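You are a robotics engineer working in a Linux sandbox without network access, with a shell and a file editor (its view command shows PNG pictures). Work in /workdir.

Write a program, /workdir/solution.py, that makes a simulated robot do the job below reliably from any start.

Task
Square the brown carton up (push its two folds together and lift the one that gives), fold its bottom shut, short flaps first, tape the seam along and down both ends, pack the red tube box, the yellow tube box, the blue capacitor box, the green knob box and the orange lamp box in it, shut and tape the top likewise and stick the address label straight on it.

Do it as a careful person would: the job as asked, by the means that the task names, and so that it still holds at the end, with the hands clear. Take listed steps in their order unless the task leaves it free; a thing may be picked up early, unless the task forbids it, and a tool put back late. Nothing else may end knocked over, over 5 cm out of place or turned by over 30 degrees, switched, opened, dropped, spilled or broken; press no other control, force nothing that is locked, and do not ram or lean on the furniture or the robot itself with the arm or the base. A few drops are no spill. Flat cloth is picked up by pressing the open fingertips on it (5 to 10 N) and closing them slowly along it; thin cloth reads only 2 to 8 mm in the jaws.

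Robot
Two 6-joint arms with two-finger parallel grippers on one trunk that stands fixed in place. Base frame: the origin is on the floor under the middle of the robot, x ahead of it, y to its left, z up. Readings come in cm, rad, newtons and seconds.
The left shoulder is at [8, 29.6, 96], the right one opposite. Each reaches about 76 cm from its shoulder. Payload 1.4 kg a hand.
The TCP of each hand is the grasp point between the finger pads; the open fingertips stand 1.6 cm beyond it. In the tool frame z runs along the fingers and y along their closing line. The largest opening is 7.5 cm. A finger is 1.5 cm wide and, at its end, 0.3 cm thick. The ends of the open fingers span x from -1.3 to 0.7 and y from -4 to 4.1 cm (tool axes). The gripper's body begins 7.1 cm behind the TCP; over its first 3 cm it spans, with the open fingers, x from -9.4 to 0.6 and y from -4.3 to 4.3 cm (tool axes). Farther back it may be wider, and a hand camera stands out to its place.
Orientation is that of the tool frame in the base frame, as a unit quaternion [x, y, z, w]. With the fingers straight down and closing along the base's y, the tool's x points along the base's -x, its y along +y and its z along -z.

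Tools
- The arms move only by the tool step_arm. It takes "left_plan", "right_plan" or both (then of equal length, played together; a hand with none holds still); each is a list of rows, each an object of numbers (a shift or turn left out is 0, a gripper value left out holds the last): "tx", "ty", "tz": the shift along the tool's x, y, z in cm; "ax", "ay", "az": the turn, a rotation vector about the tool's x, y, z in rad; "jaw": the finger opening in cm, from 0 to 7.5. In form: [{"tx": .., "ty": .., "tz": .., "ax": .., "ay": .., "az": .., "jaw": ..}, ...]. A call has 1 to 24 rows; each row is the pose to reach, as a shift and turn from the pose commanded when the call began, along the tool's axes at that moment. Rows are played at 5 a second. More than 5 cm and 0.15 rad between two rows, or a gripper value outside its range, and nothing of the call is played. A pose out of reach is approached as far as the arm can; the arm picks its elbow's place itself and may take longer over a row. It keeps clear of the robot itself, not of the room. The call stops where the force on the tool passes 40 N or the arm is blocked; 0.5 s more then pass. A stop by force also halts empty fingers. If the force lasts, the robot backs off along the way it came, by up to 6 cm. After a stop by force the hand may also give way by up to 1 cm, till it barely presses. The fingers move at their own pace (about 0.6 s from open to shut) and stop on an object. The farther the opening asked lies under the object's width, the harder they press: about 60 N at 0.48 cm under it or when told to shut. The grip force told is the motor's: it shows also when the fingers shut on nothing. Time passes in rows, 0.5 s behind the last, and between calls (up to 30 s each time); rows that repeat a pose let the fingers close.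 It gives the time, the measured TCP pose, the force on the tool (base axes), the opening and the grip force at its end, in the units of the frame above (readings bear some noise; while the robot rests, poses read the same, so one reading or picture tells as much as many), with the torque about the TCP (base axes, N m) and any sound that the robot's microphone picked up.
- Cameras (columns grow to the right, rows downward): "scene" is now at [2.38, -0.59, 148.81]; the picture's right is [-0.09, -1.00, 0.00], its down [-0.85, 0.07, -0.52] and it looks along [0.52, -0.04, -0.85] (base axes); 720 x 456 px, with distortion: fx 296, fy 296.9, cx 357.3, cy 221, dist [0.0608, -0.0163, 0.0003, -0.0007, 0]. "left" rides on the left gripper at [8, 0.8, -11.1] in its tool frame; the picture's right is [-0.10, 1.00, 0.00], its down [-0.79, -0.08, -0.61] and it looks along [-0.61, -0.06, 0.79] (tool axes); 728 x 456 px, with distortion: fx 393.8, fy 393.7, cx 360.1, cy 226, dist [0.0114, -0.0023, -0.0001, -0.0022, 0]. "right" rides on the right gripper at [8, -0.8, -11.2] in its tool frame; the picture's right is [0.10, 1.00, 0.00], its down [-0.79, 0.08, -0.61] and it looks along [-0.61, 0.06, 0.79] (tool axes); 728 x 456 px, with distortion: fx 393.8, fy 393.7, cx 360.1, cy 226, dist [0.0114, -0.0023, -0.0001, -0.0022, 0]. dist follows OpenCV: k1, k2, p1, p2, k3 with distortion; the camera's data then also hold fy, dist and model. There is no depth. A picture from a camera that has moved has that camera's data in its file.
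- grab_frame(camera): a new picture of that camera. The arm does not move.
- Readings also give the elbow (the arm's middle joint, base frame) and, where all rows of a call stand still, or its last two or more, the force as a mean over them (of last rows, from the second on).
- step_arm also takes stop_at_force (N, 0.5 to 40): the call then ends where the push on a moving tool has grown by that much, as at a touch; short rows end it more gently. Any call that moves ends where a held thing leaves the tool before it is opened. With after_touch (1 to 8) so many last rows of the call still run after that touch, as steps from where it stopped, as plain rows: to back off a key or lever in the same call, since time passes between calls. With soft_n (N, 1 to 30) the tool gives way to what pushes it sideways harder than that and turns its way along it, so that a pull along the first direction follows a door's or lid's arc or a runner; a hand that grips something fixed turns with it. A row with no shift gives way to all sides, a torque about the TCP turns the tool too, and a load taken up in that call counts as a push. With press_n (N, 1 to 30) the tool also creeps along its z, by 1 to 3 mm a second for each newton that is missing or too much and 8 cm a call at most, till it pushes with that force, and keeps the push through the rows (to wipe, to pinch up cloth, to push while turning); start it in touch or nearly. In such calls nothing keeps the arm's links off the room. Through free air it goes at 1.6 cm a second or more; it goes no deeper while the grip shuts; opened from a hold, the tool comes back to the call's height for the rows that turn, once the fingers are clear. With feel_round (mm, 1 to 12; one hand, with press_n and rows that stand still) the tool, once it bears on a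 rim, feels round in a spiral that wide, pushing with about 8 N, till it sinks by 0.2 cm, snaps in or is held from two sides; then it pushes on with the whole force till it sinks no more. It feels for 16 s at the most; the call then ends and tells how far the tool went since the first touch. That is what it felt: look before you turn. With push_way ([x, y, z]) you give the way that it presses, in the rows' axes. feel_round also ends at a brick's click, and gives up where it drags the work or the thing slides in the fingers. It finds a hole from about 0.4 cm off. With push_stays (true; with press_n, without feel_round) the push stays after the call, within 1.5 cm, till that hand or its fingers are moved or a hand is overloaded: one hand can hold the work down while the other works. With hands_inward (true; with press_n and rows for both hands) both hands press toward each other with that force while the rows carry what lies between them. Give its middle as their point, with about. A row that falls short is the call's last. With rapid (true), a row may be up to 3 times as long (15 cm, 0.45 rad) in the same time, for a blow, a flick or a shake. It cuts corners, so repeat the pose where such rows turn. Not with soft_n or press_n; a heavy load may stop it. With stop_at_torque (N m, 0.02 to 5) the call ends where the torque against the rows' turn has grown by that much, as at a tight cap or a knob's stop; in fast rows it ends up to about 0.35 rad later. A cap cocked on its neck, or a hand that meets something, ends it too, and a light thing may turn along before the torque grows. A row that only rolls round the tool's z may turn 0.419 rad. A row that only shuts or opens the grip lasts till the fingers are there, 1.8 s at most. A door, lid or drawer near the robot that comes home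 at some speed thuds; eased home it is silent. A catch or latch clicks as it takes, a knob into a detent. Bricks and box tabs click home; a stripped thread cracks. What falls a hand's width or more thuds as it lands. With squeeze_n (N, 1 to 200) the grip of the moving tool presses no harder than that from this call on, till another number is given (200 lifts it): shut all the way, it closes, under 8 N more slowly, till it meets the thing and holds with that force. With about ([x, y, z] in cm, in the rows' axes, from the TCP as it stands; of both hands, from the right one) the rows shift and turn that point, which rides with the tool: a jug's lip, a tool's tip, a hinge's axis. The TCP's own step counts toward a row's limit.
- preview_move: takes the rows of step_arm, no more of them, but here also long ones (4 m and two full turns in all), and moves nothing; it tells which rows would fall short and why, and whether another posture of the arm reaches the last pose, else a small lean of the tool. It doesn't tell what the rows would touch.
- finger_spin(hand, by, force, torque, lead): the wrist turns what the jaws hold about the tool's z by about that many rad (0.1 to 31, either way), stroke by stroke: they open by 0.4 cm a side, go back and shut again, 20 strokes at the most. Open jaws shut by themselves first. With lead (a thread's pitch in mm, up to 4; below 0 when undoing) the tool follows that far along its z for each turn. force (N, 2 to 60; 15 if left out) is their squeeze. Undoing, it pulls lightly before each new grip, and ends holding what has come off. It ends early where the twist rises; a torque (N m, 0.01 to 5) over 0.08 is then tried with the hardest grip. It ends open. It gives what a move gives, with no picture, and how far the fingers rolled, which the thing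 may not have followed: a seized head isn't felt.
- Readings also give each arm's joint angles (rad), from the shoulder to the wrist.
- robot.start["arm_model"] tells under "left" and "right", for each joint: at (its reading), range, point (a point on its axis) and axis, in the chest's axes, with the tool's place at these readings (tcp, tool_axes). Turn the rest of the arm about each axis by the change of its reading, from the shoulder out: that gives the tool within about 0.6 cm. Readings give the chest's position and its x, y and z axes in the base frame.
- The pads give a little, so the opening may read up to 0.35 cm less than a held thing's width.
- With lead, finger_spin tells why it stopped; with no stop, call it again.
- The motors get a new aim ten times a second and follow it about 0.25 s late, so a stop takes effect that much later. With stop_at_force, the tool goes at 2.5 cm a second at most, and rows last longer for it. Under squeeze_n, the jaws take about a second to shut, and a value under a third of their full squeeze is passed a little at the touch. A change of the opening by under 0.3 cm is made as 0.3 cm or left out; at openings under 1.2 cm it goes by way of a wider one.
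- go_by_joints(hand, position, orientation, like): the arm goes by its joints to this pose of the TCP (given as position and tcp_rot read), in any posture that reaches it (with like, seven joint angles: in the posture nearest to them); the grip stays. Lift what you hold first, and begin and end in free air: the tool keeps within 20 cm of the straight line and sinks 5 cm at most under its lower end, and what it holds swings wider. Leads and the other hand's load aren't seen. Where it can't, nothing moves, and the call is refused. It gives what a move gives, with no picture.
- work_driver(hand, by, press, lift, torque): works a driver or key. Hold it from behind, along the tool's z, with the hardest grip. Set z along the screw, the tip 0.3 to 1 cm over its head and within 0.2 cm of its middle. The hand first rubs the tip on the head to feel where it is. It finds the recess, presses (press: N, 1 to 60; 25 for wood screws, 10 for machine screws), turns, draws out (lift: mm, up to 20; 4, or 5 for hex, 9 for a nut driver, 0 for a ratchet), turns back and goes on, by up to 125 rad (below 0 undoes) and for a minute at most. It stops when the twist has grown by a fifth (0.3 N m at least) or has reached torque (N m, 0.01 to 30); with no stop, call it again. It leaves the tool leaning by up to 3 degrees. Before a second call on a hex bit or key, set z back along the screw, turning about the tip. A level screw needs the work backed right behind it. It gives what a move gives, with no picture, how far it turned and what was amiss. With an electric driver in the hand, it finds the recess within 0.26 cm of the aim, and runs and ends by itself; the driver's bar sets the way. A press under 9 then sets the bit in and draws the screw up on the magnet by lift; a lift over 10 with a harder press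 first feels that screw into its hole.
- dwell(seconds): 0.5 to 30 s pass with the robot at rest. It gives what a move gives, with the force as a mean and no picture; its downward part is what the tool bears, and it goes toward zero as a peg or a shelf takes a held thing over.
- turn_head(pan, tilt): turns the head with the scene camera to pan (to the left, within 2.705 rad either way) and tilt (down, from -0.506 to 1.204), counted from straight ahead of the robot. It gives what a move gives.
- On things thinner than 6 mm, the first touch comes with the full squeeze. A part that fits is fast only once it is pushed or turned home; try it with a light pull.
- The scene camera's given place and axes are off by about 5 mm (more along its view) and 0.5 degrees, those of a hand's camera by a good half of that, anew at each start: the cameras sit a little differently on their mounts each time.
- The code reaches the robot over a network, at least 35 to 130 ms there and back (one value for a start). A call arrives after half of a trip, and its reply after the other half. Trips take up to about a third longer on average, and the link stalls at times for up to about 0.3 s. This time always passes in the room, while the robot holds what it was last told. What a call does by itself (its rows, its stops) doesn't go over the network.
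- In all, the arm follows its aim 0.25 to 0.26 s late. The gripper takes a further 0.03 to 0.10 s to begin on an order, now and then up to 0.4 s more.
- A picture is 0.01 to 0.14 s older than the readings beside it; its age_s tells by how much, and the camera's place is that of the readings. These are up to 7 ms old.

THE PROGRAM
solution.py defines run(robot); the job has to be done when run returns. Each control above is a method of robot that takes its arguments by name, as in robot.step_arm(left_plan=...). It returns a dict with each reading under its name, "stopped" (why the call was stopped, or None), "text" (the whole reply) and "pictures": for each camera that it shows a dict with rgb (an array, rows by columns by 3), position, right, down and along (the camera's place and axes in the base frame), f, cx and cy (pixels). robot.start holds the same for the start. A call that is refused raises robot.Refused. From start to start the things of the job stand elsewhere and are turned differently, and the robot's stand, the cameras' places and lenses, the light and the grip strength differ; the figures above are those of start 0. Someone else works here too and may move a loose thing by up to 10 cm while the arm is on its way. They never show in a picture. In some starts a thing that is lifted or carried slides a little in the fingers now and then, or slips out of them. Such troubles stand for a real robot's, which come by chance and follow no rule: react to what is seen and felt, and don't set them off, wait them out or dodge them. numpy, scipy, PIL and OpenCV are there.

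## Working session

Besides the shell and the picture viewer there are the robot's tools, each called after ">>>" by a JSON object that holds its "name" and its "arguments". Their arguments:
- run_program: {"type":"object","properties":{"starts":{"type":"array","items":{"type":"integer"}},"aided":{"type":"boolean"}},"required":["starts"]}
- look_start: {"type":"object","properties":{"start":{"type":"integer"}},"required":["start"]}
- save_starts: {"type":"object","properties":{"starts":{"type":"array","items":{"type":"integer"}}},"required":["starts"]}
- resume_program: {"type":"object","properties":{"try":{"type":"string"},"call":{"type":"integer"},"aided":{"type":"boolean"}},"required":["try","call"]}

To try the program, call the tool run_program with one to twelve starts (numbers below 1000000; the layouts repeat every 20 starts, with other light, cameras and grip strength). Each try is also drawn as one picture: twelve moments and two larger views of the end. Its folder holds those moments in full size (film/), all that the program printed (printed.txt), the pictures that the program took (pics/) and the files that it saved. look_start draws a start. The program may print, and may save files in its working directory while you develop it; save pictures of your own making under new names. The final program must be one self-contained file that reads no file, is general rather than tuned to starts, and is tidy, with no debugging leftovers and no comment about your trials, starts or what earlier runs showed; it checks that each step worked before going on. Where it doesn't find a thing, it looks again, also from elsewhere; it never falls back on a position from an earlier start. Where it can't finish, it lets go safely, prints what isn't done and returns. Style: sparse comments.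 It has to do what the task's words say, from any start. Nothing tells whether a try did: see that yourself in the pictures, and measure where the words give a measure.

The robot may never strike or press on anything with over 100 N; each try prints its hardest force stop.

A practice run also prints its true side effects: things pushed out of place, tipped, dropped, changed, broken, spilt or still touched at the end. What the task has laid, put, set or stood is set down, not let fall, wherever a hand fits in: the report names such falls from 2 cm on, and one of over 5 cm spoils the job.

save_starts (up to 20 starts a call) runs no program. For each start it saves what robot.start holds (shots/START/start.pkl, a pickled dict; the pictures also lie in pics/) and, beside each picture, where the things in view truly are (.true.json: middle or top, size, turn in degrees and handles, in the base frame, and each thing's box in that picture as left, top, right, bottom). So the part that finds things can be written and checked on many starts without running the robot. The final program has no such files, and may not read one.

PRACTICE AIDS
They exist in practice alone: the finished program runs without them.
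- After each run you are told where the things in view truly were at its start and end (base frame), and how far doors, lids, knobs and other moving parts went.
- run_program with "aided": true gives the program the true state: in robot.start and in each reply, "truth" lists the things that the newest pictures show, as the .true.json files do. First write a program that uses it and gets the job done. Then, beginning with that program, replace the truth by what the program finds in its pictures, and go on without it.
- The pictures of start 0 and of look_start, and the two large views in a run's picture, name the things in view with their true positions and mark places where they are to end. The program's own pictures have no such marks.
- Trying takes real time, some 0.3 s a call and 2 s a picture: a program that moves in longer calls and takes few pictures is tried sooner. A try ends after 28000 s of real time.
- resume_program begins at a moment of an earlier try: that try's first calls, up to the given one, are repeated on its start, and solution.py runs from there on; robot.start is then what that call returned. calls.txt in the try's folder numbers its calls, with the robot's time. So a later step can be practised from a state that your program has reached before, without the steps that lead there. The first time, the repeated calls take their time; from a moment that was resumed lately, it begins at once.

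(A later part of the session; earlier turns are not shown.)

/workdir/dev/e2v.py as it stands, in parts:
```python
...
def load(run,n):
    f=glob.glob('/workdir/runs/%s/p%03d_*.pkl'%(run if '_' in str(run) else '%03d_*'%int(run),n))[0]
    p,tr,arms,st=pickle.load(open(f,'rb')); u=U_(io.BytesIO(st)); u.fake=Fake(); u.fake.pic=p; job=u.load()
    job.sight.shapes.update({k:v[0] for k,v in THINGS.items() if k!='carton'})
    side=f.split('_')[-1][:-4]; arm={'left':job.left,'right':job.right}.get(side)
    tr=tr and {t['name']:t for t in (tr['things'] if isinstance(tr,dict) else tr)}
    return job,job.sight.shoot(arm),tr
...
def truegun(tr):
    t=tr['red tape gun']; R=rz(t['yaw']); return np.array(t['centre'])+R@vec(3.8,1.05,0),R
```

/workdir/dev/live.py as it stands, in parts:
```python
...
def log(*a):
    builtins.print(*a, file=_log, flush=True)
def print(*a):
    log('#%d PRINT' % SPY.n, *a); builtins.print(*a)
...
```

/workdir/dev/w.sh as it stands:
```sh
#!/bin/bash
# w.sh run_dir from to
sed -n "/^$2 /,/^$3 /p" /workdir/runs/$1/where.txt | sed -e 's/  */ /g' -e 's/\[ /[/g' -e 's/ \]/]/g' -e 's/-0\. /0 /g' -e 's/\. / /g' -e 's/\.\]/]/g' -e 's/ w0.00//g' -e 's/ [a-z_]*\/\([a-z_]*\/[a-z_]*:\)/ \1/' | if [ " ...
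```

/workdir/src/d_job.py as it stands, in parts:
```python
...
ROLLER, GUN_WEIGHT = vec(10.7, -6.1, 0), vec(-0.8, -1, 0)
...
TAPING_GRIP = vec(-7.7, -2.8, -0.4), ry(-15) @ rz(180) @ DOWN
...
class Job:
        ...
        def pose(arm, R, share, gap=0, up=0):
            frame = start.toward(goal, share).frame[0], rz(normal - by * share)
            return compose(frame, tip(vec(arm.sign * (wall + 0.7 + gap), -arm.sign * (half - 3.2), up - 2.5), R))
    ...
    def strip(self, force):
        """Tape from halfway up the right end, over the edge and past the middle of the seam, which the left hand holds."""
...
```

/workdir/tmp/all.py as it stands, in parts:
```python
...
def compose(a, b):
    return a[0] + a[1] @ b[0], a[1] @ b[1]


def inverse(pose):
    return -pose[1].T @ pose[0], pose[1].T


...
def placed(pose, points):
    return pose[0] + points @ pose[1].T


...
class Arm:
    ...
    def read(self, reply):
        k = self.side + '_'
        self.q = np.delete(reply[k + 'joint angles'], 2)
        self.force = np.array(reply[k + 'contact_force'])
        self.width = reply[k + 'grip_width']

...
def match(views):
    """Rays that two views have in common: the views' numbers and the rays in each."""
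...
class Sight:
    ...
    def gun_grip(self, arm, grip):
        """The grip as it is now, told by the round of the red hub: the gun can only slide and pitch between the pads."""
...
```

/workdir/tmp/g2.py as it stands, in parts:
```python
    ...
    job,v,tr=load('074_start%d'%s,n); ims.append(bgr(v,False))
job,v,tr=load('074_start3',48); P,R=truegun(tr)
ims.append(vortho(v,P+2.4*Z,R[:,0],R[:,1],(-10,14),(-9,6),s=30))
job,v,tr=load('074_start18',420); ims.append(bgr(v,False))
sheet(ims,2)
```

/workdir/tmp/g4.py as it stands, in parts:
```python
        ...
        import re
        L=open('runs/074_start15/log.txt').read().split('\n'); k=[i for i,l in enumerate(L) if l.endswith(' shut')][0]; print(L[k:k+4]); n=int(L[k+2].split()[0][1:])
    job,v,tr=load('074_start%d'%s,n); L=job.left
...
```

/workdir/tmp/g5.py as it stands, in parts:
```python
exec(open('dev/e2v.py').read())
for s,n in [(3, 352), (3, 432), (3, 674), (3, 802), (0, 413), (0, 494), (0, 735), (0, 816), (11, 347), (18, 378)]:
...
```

```bash
cd /workdir; cat > tmp/g7.py <<'E'
exec(open('dev/e2v.py').read())
import re
rows=[]
for run in ['074_start3','074_start0','074_start11','074_start15','074_start18','075_start18']:
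    L=open('runs/%s/log.txt'%run).read().split('\n')
    for i,l in enumerate(L):
        m=re.match(r'#(\d+)   grip',l)
        if not m: continue
        n=int(m[1]); job,v,tr=load(run,n); t=tr['red tape gun']; arm=job.right
        nxt=[x.split(']')[-1].strip() for x in L[i+1:i+4] if 'roller' in x]
        if not nxt: continue
        g=job.sight.gun_grip(arm,job.grip); H=arm.pose()
        G0=compose(H,inverse(TAPING_GRIP))
        c=placed(inverse(G0),np.array(t['centre'])); h=placed(inverse(G0),np.array(t['handles'][0]))
        pitch=np.degrees(np.arctan2(c[2]-h[2],c[0]-h[0]))
        zgrip=h[2]+(c[2]-h[2])*(-7.7-h[0])/(c[0]-h[0])
        Ge=compose(H,inverse(g)); est=placed(inverse(G0),placed(Ge,ROLLER)); zr=c[2]+np.tan(np.radians(pitch))*14.5
        ep=np.degrees(np.arcsin((G0[1].T@Ge[1])[2,0]))
        print(run[4:],n,'c',c,'h',h,'pitch %.1f (est %.1f) zgrip %.2f | roller z true %.1f est %.1f diff %.1f'%(pitch,ep,zgrip,zr,est[2],zr-est[2]),[x.replace(' ','').replace('rip','r').split('w')[0] for x in nxt])
print(t)
E
python3 tmp/g7.py; dev/w.sh 075_start18 483 500 R
```

```text
start3 277 c [-3.21 -0.98  0.2 ] h [-12.5   -2.75   0.29] pitch -0.6 (est 1.9) zgrip 0.24 | roller z true 0.0 est 0.6 diff -0.6 ['r,r', 'r', 'r,snap']
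start3 324 c [-3.14 -1.04  0.24] h [-12.53  -2.73   0.32] pitch -0.5 (est 1.2) zgrip 0.28 | roller z true 0.1 est 0.4 diff -0.3 ['r,r', 'r', 'r,r,r']
start3 404 c [-3.31 -1.14 -0.18] h [-12.61  -2.83   0.06] pitch -1.5 (est 0.1) zgrip -0.07 | roller z true -0.6 est 0.0 diff -0.6 ['r,r', 'r', 'r,r,r']
start3 645 c [-3.31 -1.01 -0.31] h [-12.61  -2.78  -0.19] pitch -0.8 (est -2.1) zgrip -0.25 | roller z true -0.5 est -0.7 diff 0.2 ['r,snap,r,r', 'r', 'r,r,r']
start3 726 c [-3.31 -1.   -1.1 ] h [-12.61  -2.79  -0.88] pitch -1.3 (est -7.6) zgrip -1.00 | roller z true -1.4 est -2.4 diff 1.0 ['r,snap,r,r', 'r', 'r,r,r']
start3 773 c [-3.25 -1.05  0.05] h [-12.55  -2.84   0.16] pitch -0.7 (est 0.0) zgrip 0.10 | roller z true -0.1 est 0.0 diff -0.1 ['r,r', 'r', 'r,r,r']
start0 385 c [-3.35 -0.97  0.35] h [-12.73  -2.7    0.45] pitch -0.6 (est 0.3) zgrip 0.40 | roller z true 0.2 est 0.1 diff 0.1 ['r,r', 'r', 'r,r,r']
start0 465 c [-3.26 -0.98  0.27] h [-12.65  -2.83   0.35] pitch -0.4 (est 2.1) zgrip 0.31 | roller z true 0.2 est 0.7 diff -0.5 ['r,r', 'r', 'r,r']
start0 706 c [-3.16 -0.99  0.  ] h [-12.46  -2.69   0.17] pitch -1.0 (est 1.8) zgrip 0.08 | roller z true -0.3 est 0.6 diff -0.8 ['r,r', 'r', 'r,r,r']
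start0 787 c [-3.16 -1.03  0.13] h [-12.45  -2.77   0.3 ] pitch -1.0 (est 0.5) zgrip 0.21 | roller z true -0.1 est 0.2 diff -0.3 ['r,r', 'r', 'r,r,r']
start11 281 c [-3.19 -0.61 -0.19] h [-12.48  -2.43   0.25] pitch -2.7 (est 0.3) zgrip 0.02 | roller z true -0.9 est 0.1 diff -1.0 ['r', '', 'snap']
start11 319 c [-3.12 -0.66 -0.92] h [-12.49  -2.42  -0.07] pitch -5.2 (est -5.3) zgrip -0.50 | roller z true -2.2 est -1.7 diff -0.5 ['r,r', 'r', 'r,r']
start11 399 c [-3.25 -0.73 -0.51] h [-12.56  -2.42  -0.4 ] pitch -0.7 (est -3.1) zgrip -0.46 | roller z true -0.7 est -1.0 diff 0.3 ['r', 'snap,r', 'r,r,r']
start11 445 c [-3.12 -0.69 -1.44] h [-12.52  -2.41  -1.29] pitch -0.9 (est -8.8) zgrip -1.37 | roller z true -1.7 est -2.8 diff 1.1 ['']
start11 481 c [-3.1  -0.69 -1.21] h [-12.4   -2.43  -0.6 ] pitch -3.7 (est -5.1) zgrip -0.91 | roller z true -2.2 est -1.6 diff -0.5 ['r', 'snap,r', 'r,r,r']
start15 316 c [-3.32 -0.82  0.42] h [-12.62  -2.66   0.64] pitch -1.4 (est 6.9) zgrip 0.52 | roller z true 0.1 est 2.2 diff -2.2 ['']
start15 352 c [-3.23 -0.7  -0.24] h [-12.62  -2.59  -0.02] pitch -1.4 (est 2.9) zgrip -0.13 | roller z true -0.6 est 0.9 diff -1.5 ['r,r', 'r,r', 'r,snap']
start15 399 c [-3.26 -0.73 -0.05] h [-12.55  -2.62   0.08] pitch -0.8 (est 3.9) zgrip 0.01 | roller z true -0.3 est 1.3 diff -1.5 ['r', 'r', 'snap']
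start18 314 c [-2.92 -0.83 -1.63] h [-12.21  -2.58  -0.11] pitch -9.3 (est -17.5) zgrip -0.85 | roller z true -4.0 est -5.6 diff 1.6 ['']
start18 350 c [-2.58 -0.79 -0.58] h [-11.89  -2.57  -0.08] pitch -3.1 (est -7.9) zgrip -0.31 | roller z true -1.4 est -2.6 diff 1.2 ['r', 'r', 'r,r,r']
start18 430 c [-3.05 -0.8   0.05] h [-12.35  -2.61   0.1 ] pitch -0.3 (est 5.3) zgrip 0.07 | roller z true -0.0 est 1.8 diff -1.8 ['']
start18 466 c [-3.26 -0.92 -0.16] h [-12.56  -2.74   0.64] pitch -4.9 (est 2.7) zgrip 0.22 | roller z true -1.4 est 0.9 diff -2.3 ['']
start18 502 c [-2.72 -0.81 -0.01] h [-12.02  -2.62   0.66] pitch -4.1 (est 3.2) zgrip 0.35 | roller z true -1.0 est 1.1 diff -2.1 ['']
start18 430 c [-3.16 -0.84  0.21] h [-12.56  -2.64   0.47] pitch -1.6 (est 5.7) zgrip 0.34 | roller z true -0.2 est 1.9 diff -2.1 ['']
{'name': 'red tape gun', 'centre': [49.7, -51.7, 84.2], 'size': [30.7, 12.5, 5.8], 'yaw': 55.0, 'tilt': 8, 'foot_top_z': [79.2, 89.2], 'handles': [[45.7, -60.2, 85.5]]}
483 1240 recover/lay_gun:1569 R [47.2 -58.2 76.6] e[0.9 0.2 1.7] f[-2 -1 4] w2.19
484 1242 recover/lay_gun:1572 R [47.1 -58.5 75] e[0.7 -0.1 0.1] f[0 -3 4] w2.19
485 1242 recover/lay_gun:1573 R [46.2 -59.2 74.4] e[-0.1 -0.7 -0.6] f[0 -1 3] w4.59
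486 1244 recover/lay_gun:1574 R [45.5 -58.9 81.7] e[-0.8 -0.5 -1.2] f[2 0 -4] w4.59
487 1250 recover/rest:862 R [49.9 -42.3 104.3] e[11.7 -12.5 -13.2] f[6 -4 5] w4.59
488 1255 recover/rest:862 R [38.9 -30.3 118.1] e[0.8 -0.5 0.5] f[2 -1 5] w4.59
489 1256 recover/rest:862 R [37.8 -29.8 118.6] e[-0.3 0 1.1] f[1 -3 4] w4.59
490 1257 strip/take_gun:1535 R [37.9 -29.9 118.6] e[-0.3 -0.1 1.1] f[1 -2 4] w4.59
491 1263 take_gun/reach_for:997 R [49 -38.9 106.6] e[1.3 17.6 22] f[-6 5 -6] w4.59
492 1268 take_gun/reach_for:997 R [50.5 -52.6 88.1] e[2.8 3.9 3.5] f[-8 7 -2] w4.59
493 1270 take_gun/reach_for:997 R [49.6 -54.6 84.6] e[1.9 1.9 0.1] f[-8 8 -1] w4.59
494 1271 take_gun/reach_for:997 R [49.7 -54.6 84.7] e[2 1.9 0.1] f[3 -3 2] w6.99
495 1271 reach_for/shoot:717 R [49.7 -54.6 84.7] e[2 1.9 0.1] f[3 -3 2] w6.99
496 1273 take_gun/reach_for:1008 R [49.7 -55.8 79.6] e[2.3 2.5 1.1] f[-4 5 7] w4.59
497 1274 take_gun/reach_for:1009 R [49.3 -56.5 79.5] e[1.8 1.8 1.1] f[-7 10 5] w4.59
498 1275 take_gun/reach_for:1009 R [47.8 -59.7 78.7] e[0.4 -1.4 0.3] f[9 -9 2] w4.57
499 1276 take_gun/reach_for:1010 R [45.5 -60.1 73] e[-1.9 -1.9 -2] f[0 0 3] w4.59
500 1278 strip/take_gun:1538 R [45.6 -60.1 72.8] e[-1.8 -1.8 -2.2] f[0 -2 2]
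```

```bash
cd /workdir && wc -l src/*.py && cat src/a_geom.py src/b_arm.py
```

```text
  122 src/a_geom.py
  289 src/b_arm.py
  394 src/c_sight.py
  924 src/d_job.py
   14 src/e_run.py
 1743 total
import copy
from dataclasses import dataclass, replace
from itertools import product

import cv2
import numpy as np
from scipy.ndimage import map_coordinates
from scipy.optimize import least_squares
from scipy.spatial.transform import Rotation

X, Y, Z = np.eye(3)
DOWN = np.diag([-1.0, 1.0, -1.0])
TIP = 1.6
TABLE = 74.0


class Failed(Exception):
    pass


def vec(*v):
    return np.array(v, float)


def unit(v):
    return np.asarray(v, float) / np.linalg.norm(v)


def turn(v):
    return Rotation.from_rotvec(v).as_matrix()


def rotvec(R):
    return Rotation.from_matrix(R).as_rotvec()


def rx(deg):
    c, s = np.cos(np.radians(deg)), np.sin(np.radians(deg))
    return np.array([[1, 0, 0], [0, c, -s], [0, s, c]])


def ry(deg):
    c, s = np.cos(np.radians(deg)), np.sin(np.radians(deg))
    return np.array([[c, 0, s], [0, 1, 0], [-s, 0, c]])


def rz(deg):
    c, s = np.cos(np.radians(deg)), np.sin(np.radians(deg))
    return np.array([[c, -s, 0], [s, c, 0], [0, 0, 1]])


def axes(z, x=None, y=None):
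    """Frame with this z and the nearest x or y."""
    z = unit(z)
    if x is not None:
        y = unit(np.cross(z, x))
    x = unit(np.cross(y, z))
    return np.column_stack([x, np.cross(z, x), z])


def wrap(deg, period=360):
    return (deg + period / 2) % period - period / 2


def tip(point, R):
    """Tool pose that puts the fingertips at a point."""
    return np.asarray(point, float) - TIP * R[:, 2], R


def compose(a, b):
    return a[0] + a[1] @ b[0], a[1] @ b[1]


def inverse(pose):
    return -pose[1].T @ pose[0], pose[1].T


def raised(pose, cm):
    return pose[0] + cm * Z, pose[1]


def blend(a, b, share):
    return a[0] + (b[0] - a[0]) * share, turn(rotvec(b[1] @ a[1].T) * share) @ a[1]


def heading(R):
    return np.degrees(np.arctan2(R[1, 0], R[0, 0]))


def block(x, y, yaw, half_x, half_y, height=0):
    """An upright block on the table: centre, axes and half sizes."""
    return vec(x, y, TABLE + height / 2), rz(yaw), vec(half_x, half_y, height / 2)


def apart(a, b):
    """Gap between two blocks, seen from above."""
    (P, R, h), (Q, S, k) = a, b
    ways = np.vstack([unit(v * vec(1, 1, 0)) for v in (R[:, 0], R[:, 1], S[:, 0], S[:, 1])])
    return (np.abs(ways @ (P - Q)) - np.abs(ways @ R) @ h - np.abs(ways @ S) @ k).max()


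def cuboid(xs, ys, zs):
    return np.array([[x, y, z] for x in xs for y in ys for z in zs], float)


def cylinder(x, y, radius, zs):
    return np.array([[x + radius * np.cos(a), y + radius * np.sin(a), z] for a in np.arange(24) * np.pi / 12 for z in zs])


def placed(pose, points):
    return pose[0] + points @ pose[1].T


def around(pose, points):
    """The block round some points of a pose's frame."""
    low, high = points.min(0), points.max(0)
    return placed(pose, (low + high) / 2), pose[1], (high - low) / 2


def steps(a, b, n):
    """n values from a (left out) to b."""
    return list(np.linspace(a, b, n + 1)[1:])


# ---------------------------------------------------------------- arms

UPPER, FORE, BEND, WRIST = 26.4, 25.225, 0.2404, 7.38
HAND = vec(4.4, 0, 16.68)
LIMITS = np.array([[-2.58, 3.01], [-1.53, 2.05], [0.45, 3.05], [-1.535, 1.535], [0.04, 3.10], [-2.059, 2.059]])
SPARE = 0.035
FRICTION = np.radians([0.38, 1.35, 1.0, 1.15, 1.25, 1.15])
DROOP = np.radians([0, -0.15, -0.2, 0, 0, 0])
STIFFNESS = vec(80, 80, 80, 10, 10, 10)
FINGER = np.array([[-0.3, 0.2, 0.9, 0.8], [-1.3, 0.4, -1.3, 1.6], [-1.5, 0.6, -4, 1.9], [-4.8, 0.6, -4.5, 1.9]])
PALM = np.array([[x, y, -8, 2.4] for x in (-1.4, -7.4) for y in (-2.4, 2.4)] + [[-4.4, 0, -12, 3.3], [-4.4, 0, -15, 3.3]]
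                + [[9, 0, -12.3, 2.3], [5, 0, -13, 1.4], [1.5, 0, -13, 1.4]])
HOME = vec(0, -0.6, 1.9, 0.6, 1.57, 0)


class Arm:
    """Joint angles are as read; poses are true ones, that is, corrected by offset and bias."""

    def __init__(self, side):
        self.side = side
        self.sign = -1 if side == 'left' else 1
        self.base = vec(6, -30 * self.sign, 96)
        self.offset, self.bias = np.zeros(6), np.zeros(3)
        self.trim = np.zeros(6)
        self.way = np.zeros(6)
        self.load = self.weight = self.cargo = None
        self.busy = False
        self.held = np.zeros((0, 4))

    def chain(self, q):
        s, d = self.sign, np.degrees(q)
        R1 = rz(s * d[0])
        shoulder = self.base + 2 * R1[:, 0]
        elbow = shoulder + UPPER * R1 @ ry(d[1])[:, 2]
        pitch = elbow + FORE * R1 @ ry(d[1] + d[2] - np.degrees(BEND))[:, 2]
        R4 = R1 @ ry(d[1] + d[2] + d[3])
        wrist = pitch + WRIST * R4[:, 2]
        R = R4 @ rx(s * (d[4] - 90)) @ rz(s * d[5])
        points = np.array([self.base, shoulder, elbow, pitch, wrist, wrist])
        spins = np.array([s * Z, R1[:, 1], R1[:, 1], R1[:, 1], s * R4[:, 0], s * R[:, 2]])
        return wrist + R @ HAND, R, points, spins

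    def pose(self, q=None):
        P, R = self.chain((self.q if q is None else q) + self.offset)[:2]
        return P + self.bias, R

    def solve(self, P, R):
        """Joints for a pose and their least distance from a limit (negative: out of reach)."""
        s = self.sign
        w = P - R @ HAND - self.base - self.bias
        yaw = np.arctan2(w[1], w[0])
        M = rz(-np.degrees(yaw)) @ R
        lean = np.arctan2(M[0, 2], M[2, 2])
        r, h = np.hypot(w[0], w[1]) - 2 - WRIST * np.sin(lean), w[2] - WRIST * np.cos(lean)
        c = (r * r + h * h - UPPER ** 2 - FORE ** 2) / (2 * UPPER * FORE)
        bend = np.arccos(np.clip(c, -1, 1))
        q2 = np.arctan2(r, h) - np.arctan2(FORE * np.sin(bend), UPPER + FORE * np.cos(bend))
        q4 = wrap(lean - q2 - bend - BEND, 2 * np.pi)
        q = vec(s * yaw, q2, bend + BEND, q4, np.pi / 2 - s * np.arcsin(np.clip(M[1, 2], -1, 1)),
                s * np.arctan2(M[1, 0], M[1, 1])) - self.offset
        return q, min((q - LIMITS[:, 0]).min(), (LIMITS[:, 1] - q).min()) - max(0, c - 1)

    def joints(self, P, R):
        """Joints for a pose; at a limit the fingertips keep their place and the hand leans a little."""
        q, room = self.solve(P, R)
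        if room > SPARE:
            return q

        def miss(q):
            P1, R1 = self.pose(q)
            return np.r_[P1 - P + TIP * (R1 - R)[:, 2], 3 * rotvec(R1 @ R.T)]
        low, high = LIMITS[:, 0] + SPARE, LIMITS[:, 1] - SPARE
        fit = least_squares(miss, np.clip(q, low + 1e-6, high - 1e-6), bounds=(low, high), ftol=1e-4)
        if np.linalg.norm(fit.fun) > 0.6:
            raise Failed(f'the {self.side} hand cannot reach {np.round(P)}')
        return fit.x

    def balls(self, q):
        """Centres and radii of balls that cover the arm and what it holds."""
        P, R, (_, _, elbow, pitch, wrist, _), spins = self.chain(q + self.offset)
        fingers = [FINGER * vec(1, s, 1, 1) + vec(0, s * self.width / 2, 0, 0) for s in (-1, 1)]
        hand = np.vstack(fingers + [PALM, self.held])
        knee = pitch + turn(BEND * spins[2]) @ (elbow - pitch)
        motor = -self.sign * spins[4]
        links = np.vstack([elbow, np.linspace(knee, pitch, 6), (pitch + wrist) / 2 + 3 * motor, np.linspace(wrist, wrist + 6 * motor, 3)])
        return np.vstack([P + hand[:, :3] @ R.T, links]) + self.bias, np.r_[hand[:, 3], [6.2] * 2, [4.5] * 5, [3.6] * 4]

    def hand(self, swing, lean, roll=0):
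        """Leans the fingers forward, swings them inward and rolls them, mirrored for the two arms."""
        return rz(self.sign * swing) @ ry(-lean) @ rz(self.sign * roll) @ DOWN

    def yielding(self, q, force, point):
        """How far the joints give while the tool exerts a force at a point of its own frame."""
        P, R, points, spins = self.chain(q + self.offset)
        return (np.cross(P + R @ point - points, force) * spins).sum(1) / 100 / STIFFNESS

    def command(self, q):
        """Motor aim that brings the joints to q against friction and load."""
        step = q - self.goal
        self.way = np.where(np.abs(step) > 5e-4, np.sign(step), self.way)
        self.goal = q
        aim = q + FRICTION * self.way + DROOP + self.trim
        for load in (self.load, self.weight):
            if load is not None:
                aim = aim + self.yielding(q, *load)
        return np.clip(aim, LIMITS[:, 0] - vec(0, 0, 0.1, 0, 0, 0), LIMITS[:, 1])

    def read(self, reply):
        k = self.side + '_'
        self.q = np.delete(reply[k + 'joint angles'], 2)
        self.force = np.array(reply[k + 'contact_force'])
        self.width = reply[k + 'grip_width']

    def rest(self):
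        self.aim, self.goal = self.q.copy(), self.q.copy()
        self.way, self.trim = np.zeros(6), np.zeros(6)

    @property
    def target(self):
        return self.pose(self.goal)

    @property
    def tip(self):
        P, R = self.pose()
        return P + TIP * R[:, 2]


class Body:
    def __init__(self, robot):
        self.robot = robot
        self.left, self.right = self.arms = Arm('left'), Arm('right')
        self.room = {'platform': (vec(0, 0, 80), np.eye(3), vec(17.5, 43.5, 6.3)),
                     'mast': (vec(-3, 0, 125), np.eye(3), vec(4, 4, 40)),
                     'table': (vec(60, 0, TABLE - 10), np.eye(3), vec(50, 70, 10))}
        self.heard = ''
        self.note(robot.start)
        for arm in self.arms:
            arm.rest()

    def note(self, reply):
        for arm in self.arms:
            arm.read(reply)
        self.heard += ''.join(line for line in reply['text'].splitlines() if line.startswith('heard'))
        return reply

    def drive(self, aims, jaws=None, **options):
        """Plays lists of motor aims."""
        n = max(map(len, aims.values()))
        rows = {arm: [arm.aim] for arm in aims}
        for k in range(n):
            ends = {arm: (rows[arm][-1], a[min(k, len(a) - 1)]) for arm, a in aims.items()}
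            parts = 1
            for arm, (a, b) in ends.items():
                (P0, R0), (P1, R1) = arm.chain(a)[:2], arm.chain(b)[:2]
                parts = max(parts, int(np.linalg.norm(P1 - P0) / 4.7) + 1,
                            int(np.linalg.norm(rotvec(R0.T @ R1)) / 0.143) + 1)
            for arm, (a, b) in ends.items():
                rows[arm] += steps(a, b, parts)
        for first in range(1, len(next(iter(rows.values()))), 24):
            plans = {}
            for arm, qs in rows.items():
                start = inverse(arm.chain(arm.aim)[:2])
                plan = plans[arm.side + '_plan'] = []
                for q in qs[first:first + 24]:
                    P, R = compose(start, arm.chain(q)[:2])
                    plan.append(dict(zip(('tx', 'ty', 'tz', 'ax', 'ay', 'az'), np.r_[P, rotvec(R)].tolist())))
                    if jaws and arm in jaws:
                        plan[-1]['jaw'] = float(jaws[arm])
                    arm.aim = q
            stopped = self.note(self.robot.step_arm(**plans, **options))['stopped']
            if stopped:
                for arm in self.arms:
                    arm.rest()
                raise Failed(stopped)

    def track(self, frames, jaws=None, at=vec(0, 0, TIP), **options):
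        """Plays one frame a row; a frame gives for each arm a pose and the force to exert at a tool point."""
        joints = [{arm: arm.joints(*pose) for arm, (pose, _) in frame.items()} for frame in frames]
        aims = {arm: [] for arm in frames[0]}
        for frame, qs in zip(frames, joints):
            for arm, (_, force) in frame.items():
                arm.load = None if force is None else (force, at)
                aims[arm].append(arm.command(qs[arm]))
        self.drive(aims, jaws, **options)

    def glide(self, goals, speed=2.0, jaws=None, **options):
        """Straight lines to poses, at about speed cm a row and without any force."""
        starts = {arm: arm.target for arm in goals}
        n = 1 + int(max(max(np.linalg.norm(goals[arm][0] - P) / speed,
                            np.linalg.norm(rotvec(goals[arm][1] @ R.T)) / min(0.12, 0.06 * speed))
                        for arm, (P, R) in starts.items()))
        self.track([{arm: (blend(starts[arm], goals[arm], s), None) for arm in goals} for s in steps(0, 1, n)],
                   jaws, **options)

    def move(self, arm, *poses, **options):
        for pose in poses:
            self.glide({arm: pose}, **options)

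    def shift(self, arm, by, **options):
        P, R = arm.target
        self.glide({arm: (P + by, R)}, **options)

    def press(self, forces, rows=5, at=vec(0, 0, TIP)):
        """Changes the forces that the hands exert where they stand."""
        old = {arm: arm.load[0] if arm.load else np.zeros(3) for arm in forces}
        self.track([{arm: (arm.target, old[arm] + (force - old[arm]) * s) for arm, force in forces.items()}
                    for s in steps(0, 1, rows)], at=at)

    def settle(self, *arms, rounds=2):
        """Removes what is left of the joints' lag, in free air."""
        for _ in range(rounds):
            aims = {}
            for arm in arms:
                miss = arm.goal - arm.q
                off = np.abs(miss) > np.radians([0.08, 0.12, 0.12, 0.25, 0.3, 0.6])
                if off.any():
                    arm.trim = arm.trim + miss * off * np.where(miss * arm.way < 0, 0.5, 1)
                    arm.way = np.where(off, np.sign(miss), arm.way)
                    aims[arm] = [arm.command(arm.goal)]
            if aims:
                self.drive(aims)

    def jaws(self, openings, **options):
        self.drive({arm: [arm.aim] for arm in openings}, openings, **options)

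    def wait(self, seconds):
        self.note(self.robot.dwell(seconds=seconds))

    def gauge(self, arm, without=()):
        """A function that tells how far the arm is from everything else at given joints."""
        centres, frames, halves = map(np.array, zip(*(v for k, v in self.room.items() if k not in without)))
        other = self.left if arm is self.right else self.right
        others, sizes = other.balls(other.goal)

        def clearance(q):
            points, radii = arm.balls(q)
            d = np.abs((points - centres[:, None]) @ frames) - halves[:, None]
            to_blocks = np.linalg.norm(np.maximum(d, 0), axis=2) + np.minimum(d.max(2), 0)
            to_other = np.linalg.norm(points - others[:, None], axis=2) - sizes[:, None]
            return (np.vstack([to_blocks, to_other]) - radii).min()
        return clearance

    def route(self, arm, goal):
        """Joint angles along a clear way to the goal."""
        clearance, start = self.gauge(arm), arm.goal
        first, last = clearance(start), clearance(goal)

        def line(a, b):
            return steps(a, b, int(np.abs(b - a) @ vec(12, 11, 9, 7, 6, 5)) + 1)

        def clear(q):
            return clearance(q) > min(3, first - 0.3 + slope * np.abs(q - start).sum(), last - 0.3 + slope * np.abs(q - goal).sum())

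        rng = np.random.default_rng(0)
        for spread, slope in ((0, 3), (0.15, 3), (0.3, 3), (0, 1.5), (0.15, 1.5), (0.3, 1.5), (0.5, 1.5), (0.5, 0.7), (0.8, 0.7)):
            ways = []
            for k in range(150 if spread else 1):
                vias = np.array([start, goal] if k % 2 else [(start + goal) / 2])
                vias += spread * rng.normal(size=vias.shape) * vec(0.6, 0.7, 0.8, 1, 1, 1) * (k % 3 > 0)
                vias += min(2 * spread, 1) * rng.random() ** 2 * (HOME - vias) * vec(0, 1, 1, 1, 1, 0)
                vias = np.clip(vias, LIMITS[:, 0] + 0.12, LIMITS[:, 1] - 0.12)
                stops = [start, *vias, goal]
                if all(map(clear, vias)):
                    ways.append([q for a, b in zip(stops, stops[1:]) for q in line(a, b)])
            for way in sorted(ways, key=len):
                if all(map(clear, way[1::3] + way[2::3] + way[::3])):
                    return way
        raise Failed(f'no clear way for the {arm.side} arm')

    def travel(self, arm, goal, jaw=None):
        """Takes an arm to a pose or to joint angles, round whatever is in the way."""
        goal = arm.joints(*goal) if isinstance(goal, tuple) else goal
        arm.trim, arm.load = np.zeros(6), None
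        if jaw is not None and jaw < arm.width - 0.3:
            self.jaws({arm: jaw})
        if np.abs(goal - arm.goal).max() > 1e-3:
            self.drive({arm: [arm.command(q) for q in self.route(arm, goal)]})
        if jaw is not None and jaw > arm.width + 0.3:
            self.jaws({arm: jaw})

    def jump(self, arm, q):
        """Goes by joints, which also fixes the commanded pose absolutely."""
        P, R = arm.chain(q)[:2]
        self.note(self.robot.go_by_joints(hand=arm.side, position=P.tolist(), like=np.insert(q, 2, 0).tolist(),
                                          orientation=Rotation.from_matrix(R).as_quat().tolist()))
        arm.rest()
        arm.aim = q.copy()
```

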